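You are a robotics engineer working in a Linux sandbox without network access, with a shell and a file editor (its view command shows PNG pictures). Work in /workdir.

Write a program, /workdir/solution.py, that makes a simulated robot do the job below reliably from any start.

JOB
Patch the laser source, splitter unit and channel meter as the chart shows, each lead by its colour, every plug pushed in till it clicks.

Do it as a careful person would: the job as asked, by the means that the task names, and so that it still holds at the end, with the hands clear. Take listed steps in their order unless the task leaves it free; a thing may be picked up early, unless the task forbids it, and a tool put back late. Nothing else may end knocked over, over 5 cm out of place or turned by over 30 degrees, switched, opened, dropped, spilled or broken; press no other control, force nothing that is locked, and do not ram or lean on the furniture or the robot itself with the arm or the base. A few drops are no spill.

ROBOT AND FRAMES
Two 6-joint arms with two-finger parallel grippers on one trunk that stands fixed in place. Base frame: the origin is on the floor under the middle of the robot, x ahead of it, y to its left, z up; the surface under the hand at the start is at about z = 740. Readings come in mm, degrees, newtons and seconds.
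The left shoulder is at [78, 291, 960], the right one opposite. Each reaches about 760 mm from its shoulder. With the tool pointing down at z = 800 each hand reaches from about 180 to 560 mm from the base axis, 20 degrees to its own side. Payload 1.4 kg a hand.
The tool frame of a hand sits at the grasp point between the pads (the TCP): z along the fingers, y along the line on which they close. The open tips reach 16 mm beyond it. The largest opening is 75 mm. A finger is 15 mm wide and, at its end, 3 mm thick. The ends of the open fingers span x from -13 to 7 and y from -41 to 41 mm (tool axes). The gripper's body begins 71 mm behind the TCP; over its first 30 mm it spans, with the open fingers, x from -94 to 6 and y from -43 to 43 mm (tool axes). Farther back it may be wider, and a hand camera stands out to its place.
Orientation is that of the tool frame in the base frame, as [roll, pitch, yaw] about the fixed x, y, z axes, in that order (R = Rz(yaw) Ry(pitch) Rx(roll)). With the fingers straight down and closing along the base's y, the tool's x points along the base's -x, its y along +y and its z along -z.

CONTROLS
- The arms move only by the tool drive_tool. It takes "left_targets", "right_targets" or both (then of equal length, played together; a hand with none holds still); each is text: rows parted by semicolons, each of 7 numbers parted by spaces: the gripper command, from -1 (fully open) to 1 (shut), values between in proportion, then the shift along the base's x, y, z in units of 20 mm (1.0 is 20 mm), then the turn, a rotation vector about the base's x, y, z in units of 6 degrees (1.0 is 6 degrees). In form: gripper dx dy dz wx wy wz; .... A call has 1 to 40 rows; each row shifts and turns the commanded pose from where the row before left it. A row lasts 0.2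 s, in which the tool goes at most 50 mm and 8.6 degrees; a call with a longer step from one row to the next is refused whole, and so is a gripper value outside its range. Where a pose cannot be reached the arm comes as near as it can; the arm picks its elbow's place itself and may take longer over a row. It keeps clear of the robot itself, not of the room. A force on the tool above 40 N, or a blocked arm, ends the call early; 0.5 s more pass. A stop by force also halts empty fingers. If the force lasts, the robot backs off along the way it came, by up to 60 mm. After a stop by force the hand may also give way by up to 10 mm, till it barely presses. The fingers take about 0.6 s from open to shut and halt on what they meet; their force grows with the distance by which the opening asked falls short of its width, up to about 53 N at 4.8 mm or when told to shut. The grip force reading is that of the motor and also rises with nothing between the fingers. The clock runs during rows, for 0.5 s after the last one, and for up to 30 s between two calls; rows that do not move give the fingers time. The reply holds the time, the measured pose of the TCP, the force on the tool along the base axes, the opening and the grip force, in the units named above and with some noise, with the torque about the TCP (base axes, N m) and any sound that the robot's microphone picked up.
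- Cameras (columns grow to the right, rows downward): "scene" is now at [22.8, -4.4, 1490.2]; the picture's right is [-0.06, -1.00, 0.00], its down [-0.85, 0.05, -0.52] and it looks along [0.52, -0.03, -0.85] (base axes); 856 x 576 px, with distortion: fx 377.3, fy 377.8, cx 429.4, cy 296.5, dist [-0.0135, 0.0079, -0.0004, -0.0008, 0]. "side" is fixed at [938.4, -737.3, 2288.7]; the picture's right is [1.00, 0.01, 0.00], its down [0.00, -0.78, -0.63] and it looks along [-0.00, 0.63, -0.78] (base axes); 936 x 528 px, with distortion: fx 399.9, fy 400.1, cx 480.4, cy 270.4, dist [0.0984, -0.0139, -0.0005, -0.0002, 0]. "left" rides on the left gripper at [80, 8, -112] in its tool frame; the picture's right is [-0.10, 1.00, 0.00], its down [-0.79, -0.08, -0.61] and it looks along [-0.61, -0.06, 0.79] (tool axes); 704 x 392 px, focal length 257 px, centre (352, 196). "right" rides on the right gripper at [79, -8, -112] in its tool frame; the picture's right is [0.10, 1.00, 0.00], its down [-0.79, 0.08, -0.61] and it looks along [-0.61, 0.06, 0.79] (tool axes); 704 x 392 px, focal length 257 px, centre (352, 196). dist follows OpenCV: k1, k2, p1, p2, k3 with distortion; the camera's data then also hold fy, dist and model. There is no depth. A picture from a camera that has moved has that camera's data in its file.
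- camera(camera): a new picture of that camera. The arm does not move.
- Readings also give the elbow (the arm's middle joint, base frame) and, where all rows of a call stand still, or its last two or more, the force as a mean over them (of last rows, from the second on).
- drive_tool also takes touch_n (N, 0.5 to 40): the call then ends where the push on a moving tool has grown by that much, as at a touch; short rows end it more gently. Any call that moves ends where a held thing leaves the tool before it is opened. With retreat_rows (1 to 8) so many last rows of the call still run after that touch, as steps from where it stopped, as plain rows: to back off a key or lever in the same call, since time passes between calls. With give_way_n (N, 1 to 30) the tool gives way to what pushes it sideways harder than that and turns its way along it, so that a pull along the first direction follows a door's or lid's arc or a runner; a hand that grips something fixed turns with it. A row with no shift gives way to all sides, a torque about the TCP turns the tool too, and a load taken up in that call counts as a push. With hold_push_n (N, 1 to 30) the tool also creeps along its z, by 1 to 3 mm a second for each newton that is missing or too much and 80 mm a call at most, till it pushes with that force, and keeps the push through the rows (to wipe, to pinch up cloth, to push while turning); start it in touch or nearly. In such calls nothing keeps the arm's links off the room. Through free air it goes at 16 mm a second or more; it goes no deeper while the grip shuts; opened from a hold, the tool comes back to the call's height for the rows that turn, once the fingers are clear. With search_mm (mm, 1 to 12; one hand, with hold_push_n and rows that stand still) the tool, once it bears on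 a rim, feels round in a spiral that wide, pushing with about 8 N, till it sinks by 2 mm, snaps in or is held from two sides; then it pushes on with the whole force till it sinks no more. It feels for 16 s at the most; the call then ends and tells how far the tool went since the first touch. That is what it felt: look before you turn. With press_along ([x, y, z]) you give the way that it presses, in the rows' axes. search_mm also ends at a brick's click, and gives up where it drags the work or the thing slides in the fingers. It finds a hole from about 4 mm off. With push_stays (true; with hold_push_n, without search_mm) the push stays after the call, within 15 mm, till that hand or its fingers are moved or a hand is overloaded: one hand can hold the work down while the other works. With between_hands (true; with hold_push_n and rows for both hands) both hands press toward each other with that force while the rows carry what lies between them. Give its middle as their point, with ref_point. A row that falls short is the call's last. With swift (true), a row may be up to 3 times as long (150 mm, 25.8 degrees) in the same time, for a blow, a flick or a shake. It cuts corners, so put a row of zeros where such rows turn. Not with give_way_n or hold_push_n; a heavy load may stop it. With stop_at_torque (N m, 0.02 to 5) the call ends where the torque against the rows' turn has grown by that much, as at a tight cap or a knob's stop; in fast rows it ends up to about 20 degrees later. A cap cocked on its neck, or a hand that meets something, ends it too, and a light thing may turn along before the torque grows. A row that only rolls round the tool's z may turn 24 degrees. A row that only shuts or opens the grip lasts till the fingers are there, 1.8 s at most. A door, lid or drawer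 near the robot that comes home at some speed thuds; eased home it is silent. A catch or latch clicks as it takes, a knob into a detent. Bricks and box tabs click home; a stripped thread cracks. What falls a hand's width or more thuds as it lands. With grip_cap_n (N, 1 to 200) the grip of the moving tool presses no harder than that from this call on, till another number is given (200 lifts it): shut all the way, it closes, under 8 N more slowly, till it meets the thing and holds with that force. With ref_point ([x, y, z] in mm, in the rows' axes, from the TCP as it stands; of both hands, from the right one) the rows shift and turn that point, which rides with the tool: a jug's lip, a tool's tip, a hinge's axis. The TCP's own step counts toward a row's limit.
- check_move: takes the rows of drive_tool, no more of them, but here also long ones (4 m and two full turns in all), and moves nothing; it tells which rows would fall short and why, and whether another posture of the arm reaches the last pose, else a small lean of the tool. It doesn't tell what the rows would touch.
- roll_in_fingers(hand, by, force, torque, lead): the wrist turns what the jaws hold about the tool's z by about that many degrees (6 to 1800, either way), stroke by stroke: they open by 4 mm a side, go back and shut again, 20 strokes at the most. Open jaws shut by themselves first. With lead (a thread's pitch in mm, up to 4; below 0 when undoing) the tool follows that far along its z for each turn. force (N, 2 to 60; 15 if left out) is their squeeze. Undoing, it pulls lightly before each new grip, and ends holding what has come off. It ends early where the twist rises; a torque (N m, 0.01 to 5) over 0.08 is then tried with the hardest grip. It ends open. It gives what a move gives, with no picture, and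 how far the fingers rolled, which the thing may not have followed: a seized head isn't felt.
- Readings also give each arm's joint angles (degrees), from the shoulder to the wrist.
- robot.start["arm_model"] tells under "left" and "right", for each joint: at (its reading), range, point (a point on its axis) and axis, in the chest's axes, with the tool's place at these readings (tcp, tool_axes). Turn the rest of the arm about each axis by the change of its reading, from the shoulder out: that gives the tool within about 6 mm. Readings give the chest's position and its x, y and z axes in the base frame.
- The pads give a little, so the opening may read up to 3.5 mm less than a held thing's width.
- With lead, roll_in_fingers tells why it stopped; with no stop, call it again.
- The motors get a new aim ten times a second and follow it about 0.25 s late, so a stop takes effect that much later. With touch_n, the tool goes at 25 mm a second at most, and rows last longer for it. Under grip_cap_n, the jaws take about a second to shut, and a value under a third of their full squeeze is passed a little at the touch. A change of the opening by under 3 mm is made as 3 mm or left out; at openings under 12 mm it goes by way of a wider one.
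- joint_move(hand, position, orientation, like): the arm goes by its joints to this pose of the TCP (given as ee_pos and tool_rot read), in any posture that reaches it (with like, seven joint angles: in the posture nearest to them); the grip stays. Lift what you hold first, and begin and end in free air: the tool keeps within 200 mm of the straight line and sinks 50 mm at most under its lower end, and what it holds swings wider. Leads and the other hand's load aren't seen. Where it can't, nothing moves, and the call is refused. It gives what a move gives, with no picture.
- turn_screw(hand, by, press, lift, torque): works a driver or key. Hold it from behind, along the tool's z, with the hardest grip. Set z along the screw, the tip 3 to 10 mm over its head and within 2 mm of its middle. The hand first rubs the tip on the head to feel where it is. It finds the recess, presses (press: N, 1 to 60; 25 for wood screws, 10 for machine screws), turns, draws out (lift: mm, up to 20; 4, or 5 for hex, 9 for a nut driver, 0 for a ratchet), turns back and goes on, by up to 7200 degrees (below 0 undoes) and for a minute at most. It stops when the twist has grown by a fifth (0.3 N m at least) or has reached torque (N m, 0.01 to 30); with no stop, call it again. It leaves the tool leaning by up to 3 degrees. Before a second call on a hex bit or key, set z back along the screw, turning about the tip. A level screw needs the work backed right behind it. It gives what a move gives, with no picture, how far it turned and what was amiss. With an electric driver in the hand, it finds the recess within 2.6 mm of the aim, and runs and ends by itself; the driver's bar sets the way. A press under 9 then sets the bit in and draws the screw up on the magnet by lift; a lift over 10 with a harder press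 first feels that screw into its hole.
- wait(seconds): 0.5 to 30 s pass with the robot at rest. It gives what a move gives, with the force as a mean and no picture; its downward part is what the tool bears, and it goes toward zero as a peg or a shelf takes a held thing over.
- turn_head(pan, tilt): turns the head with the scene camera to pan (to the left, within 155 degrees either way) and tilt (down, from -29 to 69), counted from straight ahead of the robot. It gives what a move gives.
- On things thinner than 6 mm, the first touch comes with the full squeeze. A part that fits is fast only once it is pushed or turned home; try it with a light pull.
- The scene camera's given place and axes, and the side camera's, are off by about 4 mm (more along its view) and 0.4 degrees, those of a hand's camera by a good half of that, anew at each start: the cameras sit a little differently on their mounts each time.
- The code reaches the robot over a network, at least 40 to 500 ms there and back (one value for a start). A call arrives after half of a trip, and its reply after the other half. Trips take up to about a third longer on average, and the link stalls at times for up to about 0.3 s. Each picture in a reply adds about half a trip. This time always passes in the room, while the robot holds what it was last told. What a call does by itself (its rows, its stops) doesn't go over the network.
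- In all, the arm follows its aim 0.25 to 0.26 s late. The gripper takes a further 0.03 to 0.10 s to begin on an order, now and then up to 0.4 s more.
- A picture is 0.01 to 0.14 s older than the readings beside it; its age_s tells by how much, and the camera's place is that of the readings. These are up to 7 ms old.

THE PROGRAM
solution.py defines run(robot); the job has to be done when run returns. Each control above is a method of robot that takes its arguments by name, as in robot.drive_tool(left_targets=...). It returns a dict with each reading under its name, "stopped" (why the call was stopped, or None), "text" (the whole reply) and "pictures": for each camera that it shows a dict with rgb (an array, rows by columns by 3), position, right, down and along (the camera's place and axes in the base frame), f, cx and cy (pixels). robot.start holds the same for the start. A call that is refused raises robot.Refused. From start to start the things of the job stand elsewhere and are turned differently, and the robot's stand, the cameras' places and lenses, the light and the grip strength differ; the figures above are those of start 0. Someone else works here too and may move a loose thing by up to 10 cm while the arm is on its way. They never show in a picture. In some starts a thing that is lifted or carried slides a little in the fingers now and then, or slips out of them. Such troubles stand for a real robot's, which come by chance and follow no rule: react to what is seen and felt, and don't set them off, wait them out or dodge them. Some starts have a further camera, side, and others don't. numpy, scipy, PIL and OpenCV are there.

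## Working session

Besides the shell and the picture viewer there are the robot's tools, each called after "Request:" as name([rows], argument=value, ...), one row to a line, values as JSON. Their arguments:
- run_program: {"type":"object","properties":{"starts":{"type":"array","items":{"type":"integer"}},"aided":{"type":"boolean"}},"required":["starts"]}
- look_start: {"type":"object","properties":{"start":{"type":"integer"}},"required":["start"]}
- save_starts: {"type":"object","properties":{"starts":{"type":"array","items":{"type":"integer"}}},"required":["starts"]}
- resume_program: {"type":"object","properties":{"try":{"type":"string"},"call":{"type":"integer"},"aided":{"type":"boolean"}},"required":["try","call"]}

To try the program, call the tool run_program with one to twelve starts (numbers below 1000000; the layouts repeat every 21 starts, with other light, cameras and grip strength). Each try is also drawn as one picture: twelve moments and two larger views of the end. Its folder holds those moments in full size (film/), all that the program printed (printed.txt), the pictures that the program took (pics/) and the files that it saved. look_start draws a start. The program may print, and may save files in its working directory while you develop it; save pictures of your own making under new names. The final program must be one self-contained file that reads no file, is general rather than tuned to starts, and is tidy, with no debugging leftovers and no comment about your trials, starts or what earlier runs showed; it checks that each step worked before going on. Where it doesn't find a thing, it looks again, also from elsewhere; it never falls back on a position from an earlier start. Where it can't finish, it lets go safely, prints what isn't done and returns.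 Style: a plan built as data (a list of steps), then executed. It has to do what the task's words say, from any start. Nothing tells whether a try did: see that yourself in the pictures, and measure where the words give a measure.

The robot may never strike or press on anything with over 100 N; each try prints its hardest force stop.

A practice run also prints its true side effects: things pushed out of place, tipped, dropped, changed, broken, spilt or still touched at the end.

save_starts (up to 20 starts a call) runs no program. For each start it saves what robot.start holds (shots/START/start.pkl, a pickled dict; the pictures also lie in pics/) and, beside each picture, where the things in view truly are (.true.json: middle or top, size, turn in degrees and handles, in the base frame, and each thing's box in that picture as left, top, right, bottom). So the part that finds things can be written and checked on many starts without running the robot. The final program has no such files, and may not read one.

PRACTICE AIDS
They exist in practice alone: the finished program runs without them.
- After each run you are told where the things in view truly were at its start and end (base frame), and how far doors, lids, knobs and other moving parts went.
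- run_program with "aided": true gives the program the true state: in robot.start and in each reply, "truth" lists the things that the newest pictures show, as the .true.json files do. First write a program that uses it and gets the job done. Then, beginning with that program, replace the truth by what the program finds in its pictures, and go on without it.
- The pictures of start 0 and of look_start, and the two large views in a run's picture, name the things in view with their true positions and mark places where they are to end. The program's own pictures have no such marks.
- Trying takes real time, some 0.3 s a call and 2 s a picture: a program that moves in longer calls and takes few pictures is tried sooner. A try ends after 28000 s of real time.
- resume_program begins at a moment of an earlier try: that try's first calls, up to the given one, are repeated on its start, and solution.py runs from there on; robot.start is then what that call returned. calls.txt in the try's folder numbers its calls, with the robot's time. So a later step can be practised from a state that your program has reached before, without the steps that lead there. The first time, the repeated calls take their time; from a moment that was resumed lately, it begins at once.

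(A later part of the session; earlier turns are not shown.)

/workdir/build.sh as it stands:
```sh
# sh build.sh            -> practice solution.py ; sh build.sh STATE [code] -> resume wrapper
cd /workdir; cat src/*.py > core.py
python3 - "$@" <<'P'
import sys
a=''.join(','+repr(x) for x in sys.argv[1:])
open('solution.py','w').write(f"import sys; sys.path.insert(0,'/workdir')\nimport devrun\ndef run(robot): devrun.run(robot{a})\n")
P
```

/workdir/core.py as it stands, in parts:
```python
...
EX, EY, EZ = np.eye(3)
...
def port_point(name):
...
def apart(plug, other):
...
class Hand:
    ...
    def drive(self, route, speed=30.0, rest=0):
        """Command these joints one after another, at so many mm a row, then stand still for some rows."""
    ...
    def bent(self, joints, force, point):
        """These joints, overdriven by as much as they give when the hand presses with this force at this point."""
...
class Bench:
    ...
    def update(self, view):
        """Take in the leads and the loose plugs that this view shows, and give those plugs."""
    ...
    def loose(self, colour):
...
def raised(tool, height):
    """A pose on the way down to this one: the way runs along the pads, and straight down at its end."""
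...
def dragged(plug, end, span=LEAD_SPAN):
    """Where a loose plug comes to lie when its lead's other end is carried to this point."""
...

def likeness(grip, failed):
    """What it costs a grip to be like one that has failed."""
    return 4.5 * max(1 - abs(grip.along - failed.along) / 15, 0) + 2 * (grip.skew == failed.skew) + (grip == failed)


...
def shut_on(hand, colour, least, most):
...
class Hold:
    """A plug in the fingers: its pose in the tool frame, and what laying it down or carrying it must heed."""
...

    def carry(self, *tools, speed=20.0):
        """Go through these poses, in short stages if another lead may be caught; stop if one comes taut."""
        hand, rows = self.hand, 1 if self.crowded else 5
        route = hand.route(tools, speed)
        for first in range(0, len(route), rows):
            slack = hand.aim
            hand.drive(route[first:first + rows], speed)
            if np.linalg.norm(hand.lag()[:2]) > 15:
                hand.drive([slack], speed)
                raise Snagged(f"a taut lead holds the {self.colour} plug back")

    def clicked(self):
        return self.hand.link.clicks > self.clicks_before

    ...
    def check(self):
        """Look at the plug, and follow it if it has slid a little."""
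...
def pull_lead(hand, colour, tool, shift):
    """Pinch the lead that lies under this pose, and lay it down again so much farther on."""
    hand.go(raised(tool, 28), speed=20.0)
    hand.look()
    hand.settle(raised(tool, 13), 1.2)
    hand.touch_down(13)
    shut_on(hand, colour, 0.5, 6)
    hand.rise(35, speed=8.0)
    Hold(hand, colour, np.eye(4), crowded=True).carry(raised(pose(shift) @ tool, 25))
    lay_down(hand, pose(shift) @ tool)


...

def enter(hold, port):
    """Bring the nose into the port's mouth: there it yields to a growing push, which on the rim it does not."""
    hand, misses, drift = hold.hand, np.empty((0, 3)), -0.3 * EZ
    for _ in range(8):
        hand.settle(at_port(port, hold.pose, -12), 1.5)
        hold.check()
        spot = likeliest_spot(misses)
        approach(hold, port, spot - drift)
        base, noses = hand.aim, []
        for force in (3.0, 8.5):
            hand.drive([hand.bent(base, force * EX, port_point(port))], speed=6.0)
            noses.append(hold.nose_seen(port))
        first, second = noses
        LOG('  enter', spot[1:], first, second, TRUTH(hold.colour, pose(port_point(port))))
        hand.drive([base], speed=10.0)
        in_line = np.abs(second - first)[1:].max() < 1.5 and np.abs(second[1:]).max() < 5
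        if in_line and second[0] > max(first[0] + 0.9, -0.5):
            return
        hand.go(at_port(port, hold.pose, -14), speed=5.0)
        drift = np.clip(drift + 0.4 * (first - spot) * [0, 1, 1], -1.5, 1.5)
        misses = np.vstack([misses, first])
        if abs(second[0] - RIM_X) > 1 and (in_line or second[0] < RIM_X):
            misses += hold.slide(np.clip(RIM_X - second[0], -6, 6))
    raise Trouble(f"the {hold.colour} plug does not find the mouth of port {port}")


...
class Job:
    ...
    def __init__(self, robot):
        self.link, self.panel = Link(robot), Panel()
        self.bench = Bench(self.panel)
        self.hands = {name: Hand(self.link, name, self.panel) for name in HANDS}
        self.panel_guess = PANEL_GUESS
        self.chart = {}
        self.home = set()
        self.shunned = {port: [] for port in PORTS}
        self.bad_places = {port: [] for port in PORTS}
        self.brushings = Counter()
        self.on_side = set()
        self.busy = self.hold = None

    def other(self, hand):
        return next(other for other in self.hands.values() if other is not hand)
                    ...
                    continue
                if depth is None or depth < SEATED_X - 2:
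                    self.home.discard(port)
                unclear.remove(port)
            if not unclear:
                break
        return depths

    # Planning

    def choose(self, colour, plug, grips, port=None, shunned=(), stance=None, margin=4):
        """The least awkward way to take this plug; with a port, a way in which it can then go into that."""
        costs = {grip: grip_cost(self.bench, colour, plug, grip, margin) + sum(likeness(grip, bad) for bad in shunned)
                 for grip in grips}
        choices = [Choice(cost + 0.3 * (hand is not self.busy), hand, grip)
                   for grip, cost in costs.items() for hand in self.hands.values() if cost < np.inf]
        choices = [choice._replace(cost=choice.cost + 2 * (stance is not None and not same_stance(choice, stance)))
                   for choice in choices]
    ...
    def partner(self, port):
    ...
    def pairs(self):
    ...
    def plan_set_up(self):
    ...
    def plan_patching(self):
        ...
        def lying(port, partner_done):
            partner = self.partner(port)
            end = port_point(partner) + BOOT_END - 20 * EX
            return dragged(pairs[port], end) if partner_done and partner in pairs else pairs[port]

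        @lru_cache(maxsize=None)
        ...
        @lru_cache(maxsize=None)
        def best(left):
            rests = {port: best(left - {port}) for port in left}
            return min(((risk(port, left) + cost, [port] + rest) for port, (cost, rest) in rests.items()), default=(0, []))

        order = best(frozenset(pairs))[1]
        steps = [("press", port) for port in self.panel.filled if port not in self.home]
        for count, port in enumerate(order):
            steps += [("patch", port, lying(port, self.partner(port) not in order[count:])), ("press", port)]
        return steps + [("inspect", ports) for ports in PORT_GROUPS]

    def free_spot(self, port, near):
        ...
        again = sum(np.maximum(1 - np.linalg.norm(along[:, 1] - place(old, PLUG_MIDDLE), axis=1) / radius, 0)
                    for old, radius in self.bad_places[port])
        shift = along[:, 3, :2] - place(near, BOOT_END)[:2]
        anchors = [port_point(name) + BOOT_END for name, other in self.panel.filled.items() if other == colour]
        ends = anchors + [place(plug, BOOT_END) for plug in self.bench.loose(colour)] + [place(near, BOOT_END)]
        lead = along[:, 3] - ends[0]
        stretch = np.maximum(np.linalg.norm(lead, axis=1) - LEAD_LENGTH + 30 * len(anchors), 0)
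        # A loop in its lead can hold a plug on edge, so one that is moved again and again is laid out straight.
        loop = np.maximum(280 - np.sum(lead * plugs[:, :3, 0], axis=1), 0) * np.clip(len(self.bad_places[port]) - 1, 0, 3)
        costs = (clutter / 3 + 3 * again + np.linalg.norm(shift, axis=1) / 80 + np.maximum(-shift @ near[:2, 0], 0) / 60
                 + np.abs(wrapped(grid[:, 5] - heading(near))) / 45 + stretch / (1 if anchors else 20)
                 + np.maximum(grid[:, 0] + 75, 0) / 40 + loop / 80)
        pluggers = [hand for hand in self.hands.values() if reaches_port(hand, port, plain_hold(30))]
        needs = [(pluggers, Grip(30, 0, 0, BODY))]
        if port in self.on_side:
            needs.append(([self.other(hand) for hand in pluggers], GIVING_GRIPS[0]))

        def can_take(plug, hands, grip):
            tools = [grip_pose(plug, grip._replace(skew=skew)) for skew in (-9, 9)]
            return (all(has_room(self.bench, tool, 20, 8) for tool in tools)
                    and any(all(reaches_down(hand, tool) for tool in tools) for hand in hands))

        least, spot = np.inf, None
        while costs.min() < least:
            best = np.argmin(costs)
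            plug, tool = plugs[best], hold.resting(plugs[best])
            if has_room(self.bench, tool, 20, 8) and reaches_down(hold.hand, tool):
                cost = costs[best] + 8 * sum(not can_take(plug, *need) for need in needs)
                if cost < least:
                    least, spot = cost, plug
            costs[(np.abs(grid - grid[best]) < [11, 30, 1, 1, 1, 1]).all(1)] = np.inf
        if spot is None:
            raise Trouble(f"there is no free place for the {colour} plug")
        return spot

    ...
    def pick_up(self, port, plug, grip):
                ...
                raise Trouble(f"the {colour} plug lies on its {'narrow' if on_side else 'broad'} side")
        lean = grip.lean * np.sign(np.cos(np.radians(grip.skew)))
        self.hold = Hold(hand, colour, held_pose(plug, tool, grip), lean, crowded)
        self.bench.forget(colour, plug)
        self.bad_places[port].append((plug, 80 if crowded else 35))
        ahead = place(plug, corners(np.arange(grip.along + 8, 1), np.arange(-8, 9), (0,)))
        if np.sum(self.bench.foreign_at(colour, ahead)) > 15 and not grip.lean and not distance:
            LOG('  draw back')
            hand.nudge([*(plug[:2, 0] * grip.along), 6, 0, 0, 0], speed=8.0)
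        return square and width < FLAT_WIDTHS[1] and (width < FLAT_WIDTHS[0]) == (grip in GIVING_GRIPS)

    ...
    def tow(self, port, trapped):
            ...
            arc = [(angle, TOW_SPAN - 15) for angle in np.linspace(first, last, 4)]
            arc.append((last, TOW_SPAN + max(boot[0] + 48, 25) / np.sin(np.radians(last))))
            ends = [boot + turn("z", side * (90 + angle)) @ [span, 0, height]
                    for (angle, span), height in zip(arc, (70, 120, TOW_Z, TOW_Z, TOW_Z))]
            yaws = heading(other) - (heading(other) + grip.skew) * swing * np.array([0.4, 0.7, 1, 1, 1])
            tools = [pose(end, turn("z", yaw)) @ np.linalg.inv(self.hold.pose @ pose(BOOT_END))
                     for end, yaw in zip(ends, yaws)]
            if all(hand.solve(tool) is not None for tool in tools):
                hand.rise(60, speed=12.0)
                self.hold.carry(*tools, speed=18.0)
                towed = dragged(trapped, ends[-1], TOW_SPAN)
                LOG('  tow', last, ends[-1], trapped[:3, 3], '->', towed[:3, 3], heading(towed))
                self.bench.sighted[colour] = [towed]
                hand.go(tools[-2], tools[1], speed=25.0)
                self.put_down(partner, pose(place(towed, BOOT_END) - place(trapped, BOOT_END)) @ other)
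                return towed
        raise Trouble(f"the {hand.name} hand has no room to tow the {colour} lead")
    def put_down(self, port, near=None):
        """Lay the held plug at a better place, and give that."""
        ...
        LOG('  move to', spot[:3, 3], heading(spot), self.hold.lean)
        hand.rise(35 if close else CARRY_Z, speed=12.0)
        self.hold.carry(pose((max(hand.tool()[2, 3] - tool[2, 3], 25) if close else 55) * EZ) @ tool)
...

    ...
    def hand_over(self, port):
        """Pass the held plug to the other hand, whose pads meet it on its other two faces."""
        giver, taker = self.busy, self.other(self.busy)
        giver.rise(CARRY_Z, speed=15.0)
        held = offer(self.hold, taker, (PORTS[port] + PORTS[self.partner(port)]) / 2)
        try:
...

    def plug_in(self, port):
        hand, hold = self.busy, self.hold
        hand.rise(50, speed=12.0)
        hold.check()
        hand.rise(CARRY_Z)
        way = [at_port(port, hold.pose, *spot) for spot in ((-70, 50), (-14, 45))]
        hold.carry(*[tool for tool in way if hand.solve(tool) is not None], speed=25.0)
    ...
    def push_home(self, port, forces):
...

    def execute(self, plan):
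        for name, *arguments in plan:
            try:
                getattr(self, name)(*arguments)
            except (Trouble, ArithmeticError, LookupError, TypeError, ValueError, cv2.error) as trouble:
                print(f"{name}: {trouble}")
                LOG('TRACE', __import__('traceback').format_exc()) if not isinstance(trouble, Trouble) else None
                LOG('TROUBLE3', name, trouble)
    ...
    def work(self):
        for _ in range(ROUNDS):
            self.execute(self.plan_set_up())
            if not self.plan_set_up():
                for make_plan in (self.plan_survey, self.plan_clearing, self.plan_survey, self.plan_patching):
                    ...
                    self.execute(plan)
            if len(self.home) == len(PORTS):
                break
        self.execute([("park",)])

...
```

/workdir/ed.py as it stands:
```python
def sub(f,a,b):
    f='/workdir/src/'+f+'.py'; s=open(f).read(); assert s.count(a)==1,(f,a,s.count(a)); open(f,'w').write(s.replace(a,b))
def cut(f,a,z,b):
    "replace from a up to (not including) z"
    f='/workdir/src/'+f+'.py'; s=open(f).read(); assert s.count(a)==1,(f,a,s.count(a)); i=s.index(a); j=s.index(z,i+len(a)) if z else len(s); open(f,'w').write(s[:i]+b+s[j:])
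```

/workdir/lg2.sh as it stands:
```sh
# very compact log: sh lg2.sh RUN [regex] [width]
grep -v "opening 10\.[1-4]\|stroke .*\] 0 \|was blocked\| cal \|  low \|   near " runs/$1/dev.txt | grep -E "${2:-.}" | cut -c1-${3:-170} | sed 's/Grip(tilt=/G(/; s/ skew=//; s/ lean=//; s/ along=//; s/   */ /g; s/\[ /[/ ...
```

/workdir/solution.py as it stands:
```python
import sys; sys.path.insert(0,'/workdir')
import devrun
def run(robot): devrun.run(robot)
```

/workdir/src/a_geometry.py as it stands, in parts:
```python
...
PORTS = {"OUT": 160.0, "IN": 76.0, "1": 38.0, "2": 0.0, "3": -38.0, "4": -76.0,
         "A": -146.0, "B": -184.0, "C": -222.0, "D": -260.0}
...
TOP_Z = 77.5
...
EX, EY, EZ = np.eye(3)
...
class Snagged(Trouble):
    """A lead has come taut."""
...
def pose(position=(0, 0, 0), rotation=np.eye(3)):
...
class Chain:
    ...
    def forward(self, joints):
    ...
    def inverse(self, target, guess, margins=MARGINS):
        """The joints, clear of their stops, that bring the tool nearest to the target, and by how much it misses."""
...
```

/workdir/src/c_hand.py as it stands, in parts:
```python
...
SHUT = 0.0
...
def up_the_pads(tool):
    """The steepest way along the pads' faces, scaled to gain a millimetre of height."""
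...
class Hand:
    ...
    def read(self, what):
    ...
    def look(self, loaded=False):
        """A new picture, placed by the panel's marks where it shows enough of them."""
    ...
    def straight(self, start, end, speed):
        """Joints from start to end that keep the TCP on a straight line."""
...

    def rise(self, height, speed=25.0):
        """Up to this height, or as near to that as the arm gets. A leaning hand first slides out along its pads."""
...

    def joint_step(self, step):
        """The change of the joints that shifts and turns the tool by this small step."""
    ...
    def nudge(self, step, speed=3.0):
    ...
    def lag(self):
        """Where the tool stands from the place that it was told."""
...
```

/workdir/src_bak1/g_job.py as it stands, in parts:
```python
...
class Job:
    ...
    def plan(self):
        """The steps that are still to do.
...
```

```bash
cd /workdir && cat > e4.py <<'E'
from ed import *
sub('g_job','''        loop = np.maximum(280 - np.sum(lead * plugs[:, :3, 0], axis=1), 0) * np.clip(len(self.bad_places[port]) - 1, 0, 3)
''','''        moves = len(self.bad_places[port])
        loop_weight, need_weight = (5, 2) if moves % 4 == 3 else (np.clip(moves - 1, 0, 2), 30)
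        loop = np.maximum(280 - np.sum(lead * plugs[:, :3, 0], axis=1), 0)
''')
sub('g_job',"loop / 80)","loop_weight * loop / 120)")
sub('g_job',"costs[best] + 8 * sum(","costs[best] + need_weight * sum(")
E
python3 e4.py; awk '$1>=886 && $1<=897' runs/052_start39/drv.txt | cut -c1-200; sh lg2.sh 052_start39 'touch' 150 | tail -3; grep -v "was blocked" runs/052_start33/dev.txt | grep -n -i "force\|renew" | head -5 | cut -c1-150; echo; sh lg2.sh 052_start25 . 150 | grep -B9 -A7 "TROUBLE IN\|taut" | cut -c1-170
```

```text
887 l 6.0 q [ -5.9  17.1 140.4  21.9 127.8  86.6] aim-q [ 0.31  0.96 -0.36  0.09  0.18  0.67] at [-157.4  316.4   35. ] lag [ 0.3 -0.8 -2.7] F [0.1, 0.4, 1.4]
888 l 6.0 q [ -5.9  18.3 140.5  20.5 127.8  86.6] aim-q [ 0.28  0.75 -0.53  0.63  0.08  0.67] at [-156.4  316.2   30. ] lag [-0.  -1.  -1.6] F [1.2, 0.2, 0.8]
889 l 4.0 q [ -5.9  21.3 141.3  16.7 127.8  86.7] aim-q [ 0.3   1.39 -0.57  0.14  0.09  0.6 ] at [-157.   316.2   16.6] lag [-0.2 -1.1 -4.1] F [-1.2, -0.4, 4.6]
890 l 4.0 q [ -5.9  21.3 141.3  16.6 127.8  86.6] aim-q [ 0.35  2.07 -0.47 -0.6   0.09  0.66] at [-156.9  316.4   16.5] lag [-0.3 -1.3 -7.1] F [-0.7, -1.1, 7.9]
892 l 30.0 q [ -6.   21.4 141.1  17.2 128.   86.5] aim-q [0. 0. 0. 0. 0. 0.] at [-158.3  317.1   16.6] lag [0. 0. 0.] F [-0.3, -0.5, 0.9]
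893 l 30.0 q [ -6.1  21.4 141.1  17.1 128.   86.3] aim-q [ 0.02  0.   -0.05  0.1  -0.    0.21] at [-158.5  317.2   16.5] lag [ 0.2 -0.1  0.1] F [0.2, -0.3, 0.3]
894 l 12.0 q [ -6.1   4.8 134.6  40.3 127.9  86.4] aim-q [ 0.05 -0.3  -0.38  0.62  0.09  0.16] at [-159.1  317.   102.2] lag [0.8 0.1 2.7] F [-0.8, -0.1, -0.8]
896 l 35.0 q [ -16.8    6.   130.    48.    85.6 -103.4] aim-q [-0.38  0.07 -0.28  0.09 -0.54 -0.46] at [-158.7  327.2  104.4] lag [1.4 0.4 0.4] F [-0.8, -0.9, -0.1]
[891 p189 1101] touch share 0.97 miss [-0.46 0.19 -0.04] [-158.5 345.57 4.84] False T(298 394 745 y93 t90 z740-750)
[905 p192 1120] touch share 0.95 miss [0.97 0.32 -0.69] [-159.94 345.61 4.67] False T(297 393 745 y93 t90 z740-750)
[927 p195 1148] touch share 0.94 miss [-1.05 0.8 -0.15] [-193.24 317.48 4.64] False T(264 364 745 y94 t90 z740-750)
53:[ 206 p 52   332]    renew right [ 0.1 -0.1 -0.5  2.2 -0.7  0.2] [ 0.   0.1 -0.   0.1 -0.   0.1]
61:[ 226 p 56   370]    renew right [ 0.1 -0.2 -0.4  2.4 -1.1  0.1] [ 0.   0.  -0.1  0.  -0.1 -0.1]
62:[ 228 p 56   375]    renew left [-0.2  0.  -0.5  0.6 -0.4  0. ] [-0. -0.  0.  0.  0. -0.]
77:[ 268 p 65   444]    renew left [ 0.1  0.1 -0.9  2.6 -2.3  0.3] [ 0.2  0.2 -0.2  0.2 -0.1  0.1]
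91:[ 320 p 74   522]    renew left [ 0.3  0.1 -0.4  1.6 -0.7  0.5] [ 0.1  0.1  0.1 -0.1  0.   0. ]

[587 p131 788] hold 0.76 [-0.13 0.3 -0.75] 10.2 T(416 -46 780 y0 t90 z775-786)
[599 p135 797] enter [0. 0.] [1.09 -0.09 -0.35] [3.86 -0.05 -0.34] T(432 -47 782 y0 t90 z777-787)
[603 p135 810] stroke 22 [10.5 -0.1 0.12] 1 T(438 -47 782 y0 t91 z776-787)
[604 p135 814] stroke 26 [9.63 -1.29 0.24] 1 T(438 -47 782 y0 t91 z776-787)
[604 p135 814] pressed C True [9.63 -1.29 0.24] T(438 -47 782 y0 t91 z776-787)
[609 p135 825] renew right [0.2 -0.5 -0.2 0.6 -0. 0.2] [-0. 0. -0. -0. 0. -0.]
[611 p136 830] fetch red B [-191.25 65.88 4.98] 106 right G(35,0,0,-22.5) 0.1 T(273 216 745 y106 t90 z740-750)
[618 p138 836] touch share 0.97 miss [2.33 -1.21 1.03] [-192.41 67.46 5.17] False T(273 216 745 y106 t90 z740-750)
[621 p139 840] hold 0.88 [-0. 0.41 2.13] 10.2 T(271 214 768 y107 t89 z762-773)
[624 p139 846] TROUBLE B a taut lead holds the red plug back
[632 p139 856] laid T(273 219 746 y109 t87 z739-752)
[635 p140 858] fetch red B [-191.25 68.94 4.98] 109 right G(35,0,0,-22.5) 0.1 T(273 219 746 y109 t87 z739-752)
[643 p142 865] touch share 0.98 miss [0.05 -0.99 -0.01] [-192.83 68.25 4.69] False T(273 219 746 y109 t87 z739-752)
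[646 p143 869] hold 0.89 [0.45 -1.68 4.51] 10.2 T(271 215 764 y109 t87 z757-771)
[654 p144 881] hold 0.82 [0.04 0.32 3.21] 10.2 T(416 -8 783 y0 t87 z777-789)
[666 p148 890] enter [0. 0.] [1.07 0.13 -0.25] [2.57 0.13 -0.22] T(431 -9 783 y0 t87 z777-790)
[672 p148 914] stroke 32 [9.94 0.03 -0.33] 1 T(438 -9 783 y0 t88 z777-789)
```

```bash
cd /workdir && grep -B7 -A7 "TROUBLE IN" runs/052_start25/dev.txt | sed 's/   */ /g' | cut -c1-170; n=$(grep "TROUBLE IN" runs/052_start25/dev.txt | head -1 | sed -E 's/^\[ *([0-9]+).*/\1/'); awk -v n=$n '$1>=n-4 && $1<=n+3' runs/052_start25/drv.txt | sed 's/   */ /g'| cut -c1-200;  awk '$1>=620 && $1<=626' runs/052_start25/drv.txt | sed 's/   */ /g'| cut -c1-200
```

```text
[ 433 p101 608] fetch yellow IN [-214.25 -239.59 5.02] -99 left Grip(tilt=35, skew=0, lean=0, along=-22.5) 0.1 T(247 -36 745 y-99 t90 z740-750)
[ 436 p102 611] low 1.0 [-213.89 -238.58 4.81]
[ 441 p103 615] touch share 0.95 miss [0.26 0.43 0.09] [-213.61 -239.03 4.66] False T(247 -36 745 y-99 t90 z740-750)
[ 442 p103 617] opening 10.2
[ 444 p104 618] hold 0.86 [-0.36 -0.36 1.42] 10.2 T(244 -32 767 y-99 t89 z762-773)
[ 453 p105 629] hold 0.84 [-0.18 0.36 -0.07] 10.2 T(415 250 781 y0 t90 z776-786)
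[ 460 p108 633] near [0. 0.3] [-3.08 0.67 0.19]
[ 466 p109 641] TROUBLE IN the left arm stopped: stopped in row 9 (left hand): the arm was blocked; the commanded pose is now the measured one
[ 468 p109 643] move to [-46. 114.07 4.9 ] 0.22 0.0
[ 469 p109 644] renew left [ 0.1 -0.5 -0.4 0.9 -0.2 0.3] [-0. 0. 0.1 -0.1 -0. -0. ]
[ 477 p109 655] laid T(400 286 745 y44 t90 z740-750)
[ 480 p110 658] fetch yellow IN [-36.87 129.86 4.82] 44 left Grip(tilt=35, skew=0, lean=0, along=-22.5) 0.1 T(400 286 745 y44 t90 z740-750)
[ 483 p111 661] low 1.0 [-37.14 129.51 4.95]
[ 488 p112 666] touch share 1.0 miss [-1.26 -0.43 0.02] [-36.11 129.98 4.47] True T(400 286 745 y44 t90 z740-750)
[ 489 p112 668] opening 10.2
462 l 3.0 q [ 9.6 15.5 138.7 -13.6 95.5 6.1] aim-q [-0.34 0.09 -0.49 0.29 -0.01 -0.26] at [-29.6 76.4 54.2] lag [2.4 2. 1.2] F [-1.1, 0.3, -0.7]
463 l 3.0 q [ 9.5 15.9 138.5 -13.8 95.4 6. ] aim-q [-0.28 -0.07 -0.47 0.35 -0.01 -0.23] at [-28.5 76.7 53.4] lag [2.4 1.6 2. ] F [-1.8, 0.3, 0.7]
464 l 6.0 q [ 9.5 15.8 138.4 -13.9 95.5 6. ] aim-q [-0.32 -0.43 -1.28 -3.5 0.38 -0.21] at [-27.3 77.1 54. ] lag [22.7 -0.3 17.1] F [-1.5, 0.1, -1.1]
466 l 6.0 q [ 9.6 16.2 138.5 -14.7 95.7 6.1] aim-q [0. 0. 0. 0. 0. 0.] at [-25.9 76.4 53.1] lag [0. 0. 0.] F [-0.3, 0.0, -1.0]
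467 l 8.0 q [ 10.3 12.5 144. -17.4 96.3 6.5] aim-q [ 0.17 -0.39 0.5 0.93 -0.17 0.27] at [-44.9 77.3 54.3] lag [-6.1 -0.6 -2.1] F [3.0, -0.8, -0.5]
468 l 25.0 q [ 10.4 3.4 140.9 -4.2 96.3 6.6] aim-q [ 0.08 -0.45 -0.41 0.88 -0.18 0.26] at [-51.6 78. 95. ] lag [ 0.1 -1.3 2.9] F [0.9, -0.5, -1.4]
620 r 12.0 q [ 64.6 56.9 68.3 25.2 67.5 -38.8] aim-q [ 0.05 -0.25 -0.53 0.25 -0.03 -0.05] at [-185.8 39.3 40.2] lag [0.6 2.7 5. ] F [-0.3, 0.1, -0.6]
622 r 25.0 q [ 64.6 52.4 62.7 35.3 67.5 -38.9] aim-q [ 0.07 -0.16 -0.72 0.3 0.03 0.06] at [-185.6 40.3 99.8] lag [0.5 2.5 5.2] F [0.2, 0.8, -1.4]
623 r 25.0 q [60.6 38.4 84.6 22.6 88.8 -3.9] aim-q [-0.26 -0.23 0.45 5.68 0.08 0.31] at [-138.7 -28.8 113.1] lag [-10.1 -22.6 -9.3] F [3.6, 5.8, -2.0]
624 r 25.0 q [ 64.7 51.5 63. 35. 68. -38. ] aim-q [-0.03 0.76 -0.94 0.55 -0.49 -0.81] at [-185. 41.7 107.1] lag [-0.1 1.3 -2.3] F [0.0, 0.8, -0.4]
625 r 15.0 q [ 64.5 53.2 67. 28.9 67.7 -38.5] aim-q [ 0.06 0.76 -0.41 -0.05 -0.21 -0.31] at [-183.9 41.6 76.6] lag [-0.7 0.9 -4.7] F [-2.7, -4.3, 0.4]
626 r 15.0 q [ 64.6 57.6 68.5 22.7 67.6 -38.8] aim-q [-0. 0.52 0.51 -0.52 -0.1 -0.07] at [-183.2 44.7 35.9] lag [-1.3 -2.2 -7. ] F [0.3, 0.4, -0.4]
```

```bash
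cd /workdir && cat > e5.py <<'E'
from ed import *
sub('f_work','''            hand.drive([hand.bent(base, force * EX, port_point(port))], speed=6.0)
''','''            with suppress(Trouble):  # on the rim the arm may count as blocked
                hand.drive([hand.bent(base, force * EX, port_point(port))], speed=6.0)
''')
E
python3 e5.py; sh build.sh 051_start9/st_507.pkl "job.execute([('patch','1',job.bench.loose('blue')[0]),('press','1')])"; cat solution.py; grep -n "^ *50[5-8] " runs/051_start9/calls.txt | cut -c1-100
```

```text
import sys; sys.path.insert(0,'/workdir')
import devrun
def run(robot): devrun.run(robot,'051_start9/st_507.pkl',"job.execute([('patch','1',job.bench.loose('blue')[0]),('press','1')])")
505:505 611.9 s camera
506:506 615.6 s drive_tool
507:507 615.6 s camera
508:508 618.8 s drive_tool
```

Request:
resume_program(try="051_start9", call=507, aided=true)

```text
start 9: the program ran to its end; ended at 986 s after 261 calls; force stops 0; side effects: none; picture: runs/053_start9/film.png
truly, at the start (base frame, mm): red test lead middle [313.0, -97.0, 742.0]; red test plug middle [287.0, 130.0, 745.0], turned 7.0 degrees; red test plug middle [340.0, -324.0, 745.0], turned -173.0 degrees; yellow test lead middle [262.0, 99.0, 742.0]; yellow test plug middle [286.0, 326.0, 745.0], turned -6.0 degrees; yellow test plug middle [238.0, -128.0, 745.0], turned 174.0 degrees; blue test lead middle [332.0, 41.0, 742.0]; blue test plug middle [341.0, 269.0, 745.0], turned -3.0 degrees; blue test plug middle [326.0, -188.0, 746.0], turned 178.0 degrees; green test lead middle [360.0, 133.0, 742.0]; green test plug middle [363.0, 361.0, 745.0], turned -1.0 degrees; green test plug middle [358.0, -96.0, 745.0], turned 179.0 degrees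; orange test lead middle [390.0, -34.0, 742.0]; orange test plug middle [408.0, 194.0, 745.0], turned -5.0 degrees; orange test plug middle [372.0, -262.0, 745.0], turned 175.0 degrees
truly, at the end (base frame, mm): red test lead middle [322.0, -97.0, 748.0]; red test plug middle [438.0, -1.0, 782.0], turned -90.0 degrees; red test plug middle [337.0, -305.0, 745.0], turned -171.0 degrees; yellow test lead middle [261.0, 99.0, 742.0]; yellow test plug middle [286.0, 326.0, 745.0], turned -6.0 degrees; yellow test plug middle [237.0, -128.0, 745.0], turned 177.0 degrees; blue test lead middle [316.0, -76.0, 752.0]; blue test plug middle [411.0, 22.0, 746.0], turned 59.0 degrees; blue test plug middle [438.0, -147.0, 782.0], turned -90.0 degrees; green test lead middle [344.0, -55.0, 756.0]; green test plug middle [438.0, 36.0, 782.0], turned -89.0 degrees; green test plug middle [438.0, -185.0, 782.0], turned -90.0 degrees; orange test lead middle [353.0, -26.0, 758.0]; orange test plug middle [438.0, 75.0, 782.0], turned 90.0 degrees; orange test plug middle [438.0, -71.0, 782.0], turned -90.0 degrees; splice deck middle [310.0, -690.0, 746.0], turned -93.0 degrees
port 1: the grip on the blue plug is 0.0 mm wide
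port 1: the grip on the blue plug is 0.5 mm wide
port 1: the blue plug is not where it was seen
port 1: a taut lead holds the blue plug back
port 1: the grip on the blue plug is 0.3 mm wide
port 1: a taut lead holds the blue plug back
port 1: a taut lead holds the blue plug back
port 1: the fingers do not come down beside the blue plug
port 1: a taut lead holds the blue plug back
```

```bash
cd /workdir; sed 's/   */ /g' runs/053_start9/dev.txt | grep -v " low \|find_near" | cut -c1-175 | sed 's/Grip(tilt=/G(/; s/ skew=//; s/ lean=//; s/ along=//' | head -70; ls runs/053_start9/pics | wc -l
```

```text
[ 509 p 1 617] fetch blue 1 [ 1.63 -7.36 4.61] -49 T(448 80 746 y130 t90 z740-753)
[ 509 p 1 617] pull 3.15 left G(20,0,0,-41.0) [-111.25 -48.61 2. ] 40.68 [-59.64 -53.66 0. ] 112.74
[ 517 p 2 629] opening 0.0
[ 517 p 2 629] TROUBLE 1 the grip on the blue plug is 0.0 mm wide
[ 522 p 3 638] fetch blue 1 [ 1.46 -7.46 4.63] -49 T(448 79 747 y129 t90 z740-753)
[ 522 p 3 638] pull 8.22 left G(20,180,0,-41.0) [-134.31 -86.96 2. ] 59.61 [-67.76 -46.48 0. ] 156.98
[ 531 p 4 650] opening 0.5
[ 531 p 4 650] TROUBLE 1 the grip on the blue plug is 0.5 mm wide
[ 593 p 29 747] TROUBLE 1 the blue plug is not where it was seen
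[ 598 p 31 756] fetch blue 1 [ 1.03 -6.94 4.8 ] -49 T(448 79 747 y129 t90 z740-753)
[ 598 p 31 756] pull 9.41 left G(20,0,0,-41.0) [-100.03 -49.1 2. ] 24.87 [-27.99 -77.42 0. ] 106.11
[ 607 p 32 768] opening 1.5
[ 612 p 32 772] TROUBLE 1 a taut lead holds the blue plug back
[ 651 p 48 830] fetch blue 1 [ 10.72 -14.72 4.99] -39 T(445 76 747 y138 t90 z740-755)
[ 651 p 48 830] pull 6.21 left G(20,180,0,-41.0) [-144.78 -98.96 2. ] 53.42 [-59.61 -53.6 0. ] 163.71
[ 659 p 49 842] opening 0.3
[ 659 p 49 842] TROUBLE 1 the grip on the blue plug is 0.3 mm wide
[ 664 p 50 850] fetch blue 1 [ 11.06 -14.04 5.02] -39 T(445 76 747 y137 t90 z740-755)
[ 664 p 50 850] pull 13.15 right G(20,0,0,-41.0) [-86.66 -55.74 2. ] 17.19 [-68.06 -46.8 0. ] 93.87
[ 675 p 51 868] opening 1.5
[ 678 p 51 871] TROUBLE 1 a taut lead holds the blue plug back
[ 684 p 52 883] fetch blue 1 [ 9.99 -15.96 5.26] -41 T(445 76 747 y138 t90 z740-755)
[ 684 p 52 883] pull 15.63 left G(20,0,0,-41.0) [-109.32 -64.8 2. ] 26.97 [-19.79 -84.13 0. ] 115.18
[ 692 p 53 894] opening 2.6
[ 697 p 53 898] TROUBLE 1 a taut lead holds the blue plug back
[ 701 p 54 906] fetch blue 1 [ 14.07 -14.43 5.21] -19 T(441 70 748 y158 t90 z740-755)
[ 701 p 54 906] pull 5.02 left G(20,180,0,-41.0) [-149.27 -113.6 2. ] 51.11 [-59.46 -53.79 0. ] 161.5
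[ 710 p 55 918] opening 0.7
[ 730 p 58 945] fetch blue 1 [-33.63 -44.88 4.66] -6 left G(20,0,0,-41.0) 16.0 T(397 33 746 y-170 t90 z740-751)
[ 739 p 60 953] touch share 0.58 miss [ 2.42 -2.47 3.32] [-31.6 -44.42 5.46] True T(397 33 746 y-130 t90 z740-751)
[ 739 p 60 953] TROUBLE 1 the fingers do not come down beside the blue plug
[ 743 p 61 958] fetch blue 1 [-31.38 -46.27 4.45] -10 left G(20,20,0,-41.0) 27.3 T(397 33 746 y-159 t90 z740-751)
[ 753 p 63 966] touch share 0.41 miss [-0.19 -1.64 -0.35] [-29.81 -45.82 4.62] True T(397 33 746 y-108 t90 z740-751)
[ 754 p 63 968] opening 5.3
[ 754 p 63 968] draw back
[ 755 p 63 970] move to [-64.13 185.05 4.9 ] 56.74 0.0
[ 758 p 63 974] TROUBLE 1 a taut lead holds the blue plug back
[ 768 p 63 986] laid T(410 22 746 y152 t90 z740-752)
[ 768 p 63 986] home 6 missing ['OUT', 'IN', '1', 'B'] cpu 36.38
128
```

```bash
cd /workdir && ls runs/053_start9/pics | sort -n | head -4; python3 off.py 053_start9 2,4,32,48,55,58,61,63 2 1.0; awk '($1>=511 && $1<=518) || ($1>=606 && $1<=614) || ($1>=690 && $1<=698)|| ($1>=754 && $1<=760)' runs/053_start9/drv.txt | sed 's/   */ /g; s/ q \[[^]]*\]//'| cut -c1-200
```

```text
555_left.json
555_left.png
557_left.json
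557_left.png
511 l 20.0 aim-q [ 0.01 0.16 0.71 -0.51 0.2 0.05] at [-113.1 -54.2 48.7] lag [-1.7 2.5 -3.7] F [0.7, -0.4, 1.1]
513 l 6.0 aim-q [ 0.02 0.49 0.13 -0.09 0.39 0.1 ] at [-115.5 -51.7 35.7] lag [-0.6 2.2 -3.6] F [1.4, -1.2, -0.5]
514 l 6.0 aim-q [ 0.07 0.51 0.11 -0.37 0.4 0.12] at [-115.7 -50.4 31.8] lag [ 0. 1. -3.6] F [-0.2, -0.1, 0.3]
515 l 6.0 aim-q [ 0.12 0.26 0.26 -0.59 0.57 0.2 ] at [-115.7 -50.8 29.5] lag [ 0.7 0.6 -2.5] F [-1.2, 0.6, 0.0]
516 l 4.0 aim-q [ 0.01 0.81 0.86 -0.86 0.23 -0. ] at [-112.2 -54.2 19.2] lag [-3.2 4.2 -8.2] F [0.8, -0.9, 2.2]
517 l 30.0 aim-q [0.12 0.84 0.82 0.4 0.28 0. ] at [-108.3 -57.5 19.4] lag [-7.2 7.5 -8.5] F [1.3, 0.2, 3.7]
518 l 30.0 aim-q [ 0.02 0.86 0.64 0.9 0.06 -0.06] at [-107.6 -58.3 19.1] lag [-7.9 8.3 -8.2] F [0.7, -0.2, 3.2]
606 l 4.0 aim-q [ 0.01 0.77 0.83 -0.8 0.15 -0. ] at [-102.8 -52.1 16.4] lag [-3.4 4. -7.9] F [-0.4, -0.1, 2.6]
607 l 30.0 aim-q [ 0.06 0.81 0.77 -1.24 -0.07 0.2 ] at [-103.6 -49.7 16.4] lag [-2.5 1.6 -7.8] F [0.3, 0.2, 3.5]
608 l 8.0 aim-q [ 0.09 -0.47 0.15 0.03 -0.04 0.13] at [-105.9 -47.3 24.7] lag [-0.2 -0.9 2.5] F [0.1, -1.2, -0.9]
609 l 20.0 aim-q [ 0.34 0.45 0.14 0.12 -0.61 0.16] at [-106.4 -63.5 34.1] lag [-5. -0.9 -3.8] F [-0.5, 1.8, -0.4]
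610 l 20.0 aim-q [ 0.97 0.34 0.22 -0.12 -2.29 0.22] at [-105.1 -72.6 37.2] lag [-11.6 -8. -3.6] F [-0.5, 5.4, 1.0]
611 l 20.0 aim-q [ 1.78 0.02 0.31 -0.77 -4.22 0.27] at [-103.4 -78.7 39.2] lag [-18.6 -18. -2.2] F [1.4, 7.1, -0.1]
612 l 20.0 aim-q [ 0.57 -0.69 1.3 -0.51 -3.2 -0.15] at [-103.6 -74.8 34.6] lag [-13.1 -5.8 -0.9] F [4.4, -1.4, -0.2]
613 l 30.0 aim-q [ 0.22 -0.73 1.18 -0.58 -1.19 -0.26] at [-110.6 -79.5 33.1] lag [-6. -0.9 0.4] F [-0.6, 1.2, -0.5]
614 l 12.0 aim-q [-0.04 -0.88 1.06 -0.87 -0.58 -0.14] at [-114.9 -81.5 103.5] lag [-1.6 -0.3 1.6] F [-0.8, 1.2, -1.2]
690 l 4.0 aim-q [0.39 0.42 0.97 0.12 0.04 0.03] at [-109.5 -69.1 17.8] lag [-7.9 4.7 -6.5] F [-1.2, 1.7, 2.7]
691 l 4.0 aim-q [ 0.18 0.58 1.11 -0.07 -0.15 -0.03] at [-109.6 -70.4 16.4] lag [-7.7 6. -8.1] F [-0.6, 1.4, 2.9]
692 l 30.0 aim-q [ 0.19 0.66 1. 0.47 -0.27 -0.05] at [-108.2 -71.4 16.6] lag [-9.2 7. -8.4] F [-0.2, 0.9, 2.7]
693 l 8.0 aim-q [ 0.08 -0.63 0.47 1. -0.3 -0.17] at [-112.8 -67.2 24.6] lag [-4.8 3.1 2.1] F [-0.2, -0.9, -0.4]
694 l 20.0 aim-q [ 0.31 -0.04 0.48 0.15 -0.34 0.13] at [-116. -82.5 31.8] lag [-4.8 0.6 -1.7] F [-0.9, 3.5, 0.3]
695 l 20.0 aim-q [ 0.94 -0.02 0.37 -0.33 -1.79 0.38] at [-114. -91.9 35. ] lag [-10. -7.4 -1.6] F [-1.1, 3.3, 1.1]
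696 l 20.0 aim-q [ 1.68 0.02 0.3 -0.87 -3.6 0.72] at [-110.1 -100.2 38.9] lag [-17.1 -16.5 -2. ] F [4.0, 2.3, 0.0]
697 l 20.0 aim-q [ 0.68 -1.03 1.4 -0.64 -2.64 0.35] at [-112.1 -93.3 32.2] lag [-11.9 -6. 1.3] F [1.7, -1.0, -0.7]
698 l 30.0 aim-q [ 0.52 -1.1 1.41 -0.57 -0.72 0.24] at [-117.3 -97.8 31. ] lag [-6.7 -1.4 2.2] F [1.8, -0.3, -1.1]
754 l 30.0 aim-q [ 0. 0.53 1.69 -1.58 0.1 0.14] at [-75. -41.3 16.4] lag [-5.2 4.8 -9.4] F [-0.5, 1.0, 4.0]
755 l 8.0 aim-q [ 0.89 -0.1 2.3 4.05 -1.69 0.24] at [-89.4 -41.5 23.7] lag [-31.8 14.7 -11.4] F [5.2, -0.7, 0.3]
756 l 12.0 aim-q [ 1.24 -4.12 0.91 7.57 -2.13 -0.32] at [-91.3 -33.8 71.5] lag [-30.4 8.5 17.2] F [9.0, -2.3, -15.9]
757 l 20.0 aim-q [ 0.43 -4.44 2.1 7.69 -0.63 -0.66] at [-88.3 -27.9 73.1] lag [-30.1 20.3 13.7] F [11.4, -7.5, -16.6]
758 l 20.0 aim-q [ 1.74 -3.74 0.63 7.75 -1.57 -0.93] at [-90.1 -32.4 72.7] lag [-31.6 7.5 15.8] F [6.8, 1.7, -15.0]
759 l 15.0 aim-q [ 0. -0.69 0.73 -1.51 -0.31 -0.1 ] at [-76.9 -38.4 69.3] lag [ 2. -2.9 2.3] F [-3.3, 3.9, -0.4]
760 l 15.0 aim-q [-0.22 2.79 2.44 -5.9 -0.25 -0.01] at [-75.5 -42.3 54.8] lag [ 0.5 0.7 -26.5] F [-6.4, 2.6, 12.3]
```

View /workdir/v/a.png

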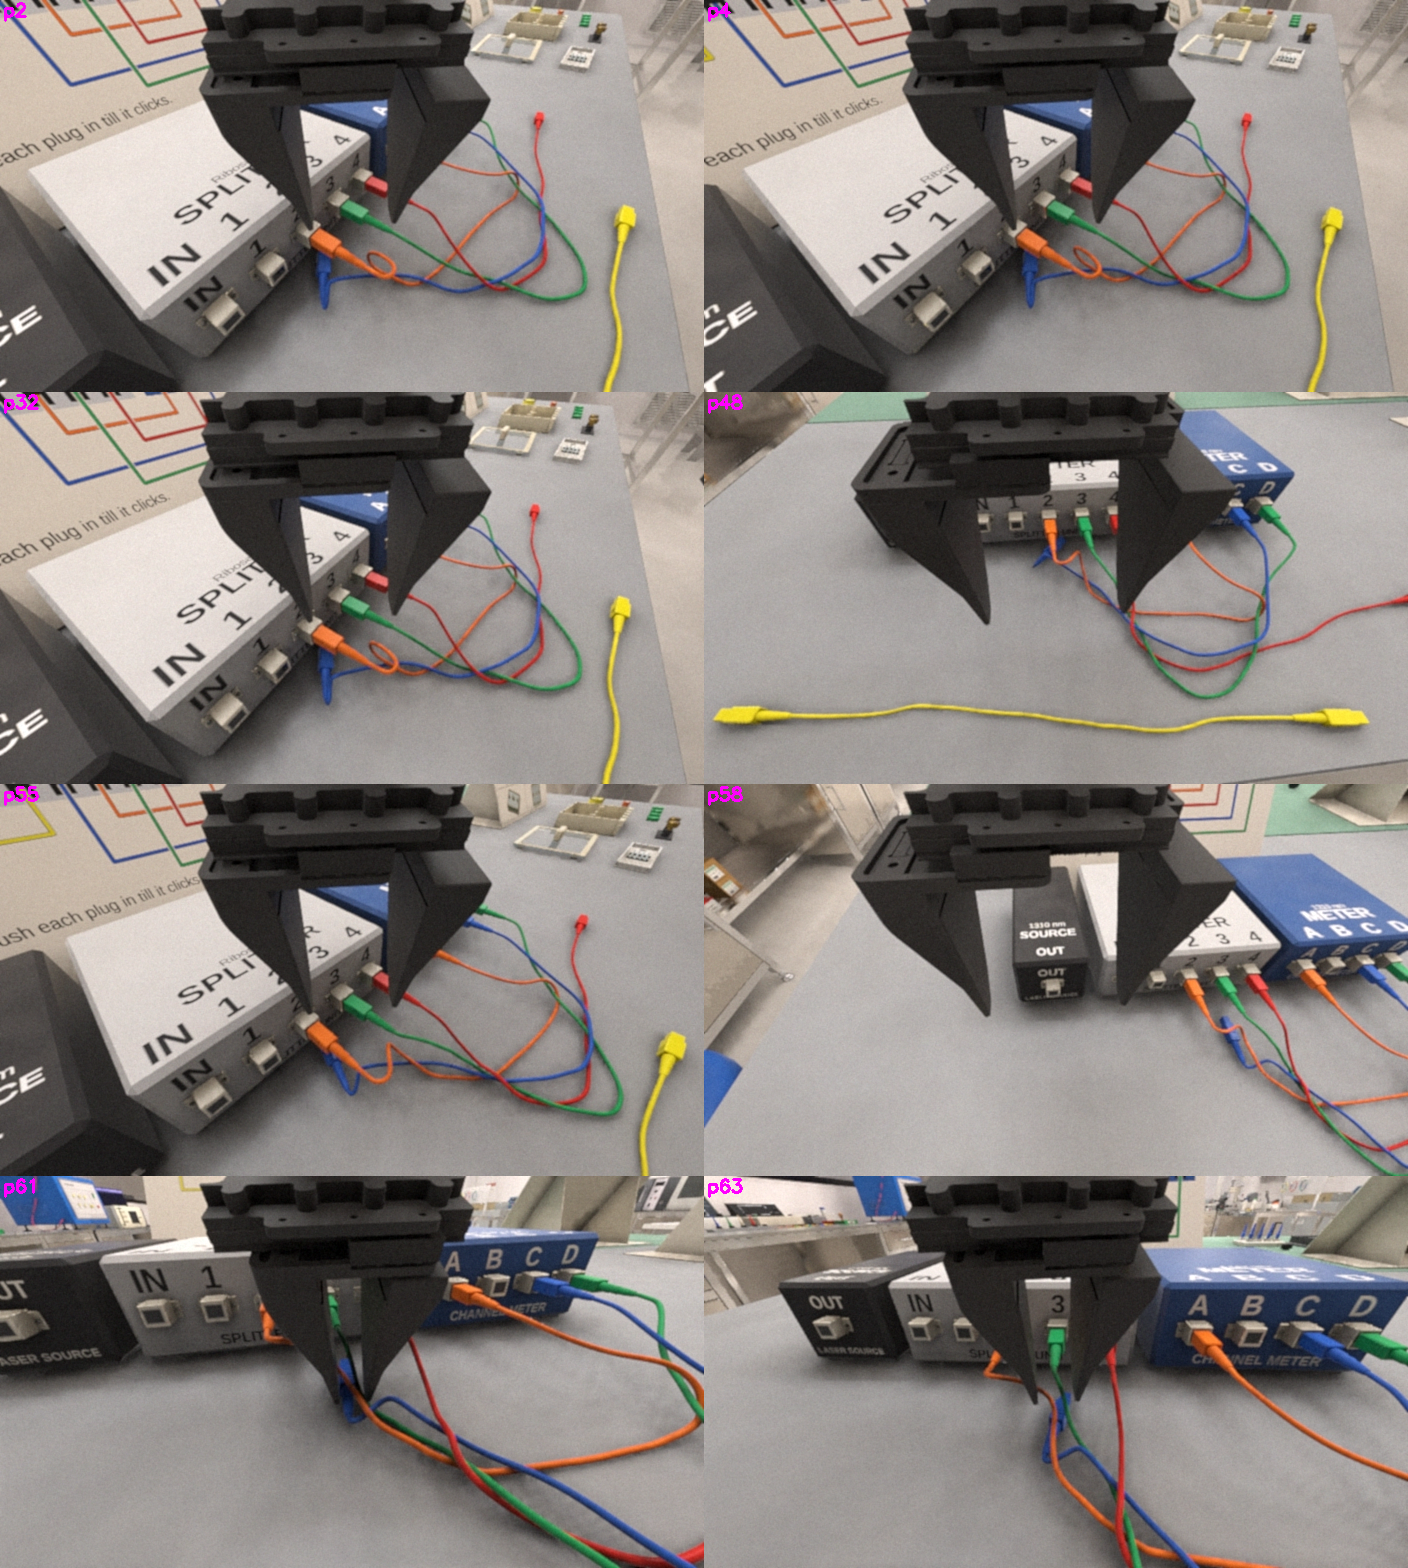

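```bash
cd /workdir && grep -n "class .*Trouble\|class Hopeless\|class Snagged" -A2 src/a_geometry.py && cat > e6.py <<'E'
from ed import *
# guarded lifts
cut('c_hand','''    def rise(self, height, speed=25.0):''','''    def joint_step(''','''    def route_up(self, height, speed):
        """Joints that lead up to this height, or near to it. A leaning hand first slides out along its pads."""
        here, tool = self.tool(), self.chain.forward(self.aim)
        slide = np.clip(min(height, 60) - here[2, 3], 0, 45) * up_the_pads(here)
        route = [self.aim]
        for shift in (slide, slide * [1, 1, 0] + (height - here[2, 3]) * EZ) if here[2, 3] < height - 5 else ():
            route += self.straight(route[-1], self.chain.inverse(pose(shift) @ tool, route[-1])[0], speed)
        return route[1:]

    def rise(self, height, speed=25.0):
        try:
            self.drive(self.route_up(height, speed), speed)
        except Trouble:
            if self.tool()[2, 3] < min(height - 15, TOP_Z + 15) or self.gape == SHUT and self.read("opening") < 2:
                raise

''')
cut('f_work','''    def carry(self''','''    def clicked(''','''    def follow(self, route, speed):
        """Go along this route, in short stages if another lead may be caught; stop if one comes taut."""
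        hand, rows = self.hand, 1 if self.crowded else 5
        for first in range(0, len(route), rows):
            slack = hand.aim
            hand.drive(route[first:first + rows], speed)
            if np.linalg.norm(hand.lag()[:2]) > 15 or hand.lag()[2] < -14:
                hand.drive([slack], speed)
                raise Snagged(f"a taut lead holds the {self.colour} plug back")

    def carry(self, *tools, speed=20.0):
        self.follow(self.hand.route(tools, speed), speed)

    def draw(self, shift):
        hand = self.hand
        self.follow(hand.straight(hand.aim, hand.aim + hand.joint_step([*shift, 0, 0, 0]), 8.0), 8.0)

    def lift(self, height, speed=12.0):
        if self.crowded:
            self.follow(self.hand.route_up(height, 12.0), 12.0)
        else:
            self.hand.rise(height, speed)

''')
sub('f_work','''    shut_on(hand, colour, 0.5, 6)
    hand.rise(35, speed=8.0)
    Hold(hand, colour, np.eye(4), crowded=True).carry(raised(pose(shift) @ tool, 25))
''','''    shut_on(hand, colour, 0.1, 1.2)
    Hold(hand, colour, np.eye(4), crowded=True).carry(raised(tool, 10), raised(pose(shift) @ tool, 25))
''')
sub('g_job',"hand.nudge([*(plug[:2, 0] * grip.along), 6, 0, 0, 0], speed=8.0)","self.hold.draw([*(plug[:2, 0] * grip.along), 6])")
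sub('g_job',"hand.rise(60, speed=12.0)","self.hold.lift(60)")
sub('g_job',"hand.rise(35 if close else CARRY_Z, speed=12.0)","self.hold.lift(35 if close else CARRY_Z)")
sub('g_job','''        giver, taker = self.busy, self.other(self.busy)
        giver.rise(CARRY_Z, speed=15.0)
''','''        taker = self.other(self.busy)
        self.hold.lift(CARRY_Z)
''')
sub('g_job','''        hand.rise(50, speed=12.0)
        hold.check()
        hand.rise(CARRY_Z)
''','''        hold.lift(50)
        hold.check()
        hold.lift(CARRY_Z, speed=25.0)
''')
# watch and re-plan
sub('g_job','''    # Planning
''','''    def watch(self):
        """Look at the bench under the hand; a plug that has come to lie there calls for a new plan."""
        known = {colour: self.bench.loose(colour) for colour in HUES}
        for colour, plugs in self.bench.update(self.busy.look()).items():
            LOG('  watch', colour, [(p[:2, 3].round(), [round(apart(p, o)) for o in known[colour]]) for p in plugs]) if plugs else None
            if known[colour] and any(all(apart(plug, old) > 60 for old in known[colour]) for plug in plugs):
                self.upset = True

    # Planning
''')
sub('g_job','''            end = port_point(partner) + BOOT_END - 20 * EX
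            return dragged(pairs[port], end) if partner_done and partner in pairs else pairs[port]
''','''            return trailing(pairs[port], partner) if partner_done and partner in pairs else pairs[port]
''')
sub('e_grip','''def likeness(''','''def trailing(plug, port):
    """Where a loose plug comes to lie when its lead's other end is put into this port."""
    return dragged(plug, port_point(port) + BOOT_END - 20 * EX)


def likeness(''')
sub('g_job','''        enter(hold, port)
        self.push_home(port, STROKES)
''','''        self.bench.sighted[hold.colour] = [trailing(plug, port) for plug in self.bench.sighted[hold.colour]]
        enter(hold, port)
        self.push_home(port, STROKES)
''')
sub('g_job','''steps += [("patch", port, lying(port, self.partner(port) not in order[count:])), ("press", port)]''',
'''near = lying(port, self.partner(port) not in order[count:])
            steps += [("patch", port, near), ("press", port), ("watch",)]''')
sub('g_job','''        self.busy = self.hold = None
''','''        self.busy = self.hold = None
        self.upset = False
''')
sub('g_job','''    def execute(self, plan):
        for name, *arguments in plan:
''','''    def execute(self, plan):
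        """Take the steps one by one, till one of them upsets the plan."""
        self.upset = False
        for name, *arguments in plan:
            if self.upset:
                return
''')
sub('g_job','''        for _ in range(ROUNDS):
            self.execute(self.plan_set_up())
''','''        rounds = 0
        while rounds < ROUNDS and len(self.home) < len(PORTS):
            self.execute(self.plan_set_up())
''')
sub('g_job','''            if len(self.home) == len(PORTS):
                break
''','''            rounds += 0.2 if self.upset else 1
''')
E
python3 e6.py; grep -n "def lag" -A4 src/c_hand.py; cat runs/052*/drv.txt | python3 -c "
import sys,re,numpy as np
L=[]
for l in sys.stdin:
    p=l.split()
    if p[2] in('20.0','25.0','12.0','18.0'):
        m=re.search(r'lag \[([^]]*)\]',l); a=re.search(r'at \[([^]]*)\]',l)
        L.append([float(p[2])]+[float(x) for x in m[1].split()])
L=np.array(L)
for s in (12,20,25): print(s,np.percentile(L[L[:,0]==s,3],[0,1,50,99,100]))
"
```

```text
36:class Trouble(Exception):
37-    """A step did not work; the message says what was seen or felt."""
38-
--
40:class Hopeless(Trouble):
41-    """Trying the step again at once would change nothing."""
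42-
--
44:class Snagged(Trouble):
45-    """A lead has come taut."""
46-
231:    def lag(self):
232-        """Where the tool stands from the place that it was told."""
233-        return gap(*self.chain.forward(np.array([self.aim, self.joints()])))[:3]
234-
235-    def touch_down(self, distance):
12 [-2.6   -2.081  3.75   8.1    8.6  ]
20 [-7.    -6.108 -1.6    4.824  6.2  ]
25 [-9.3   -2.782  2.     8.    14.3  ]
```

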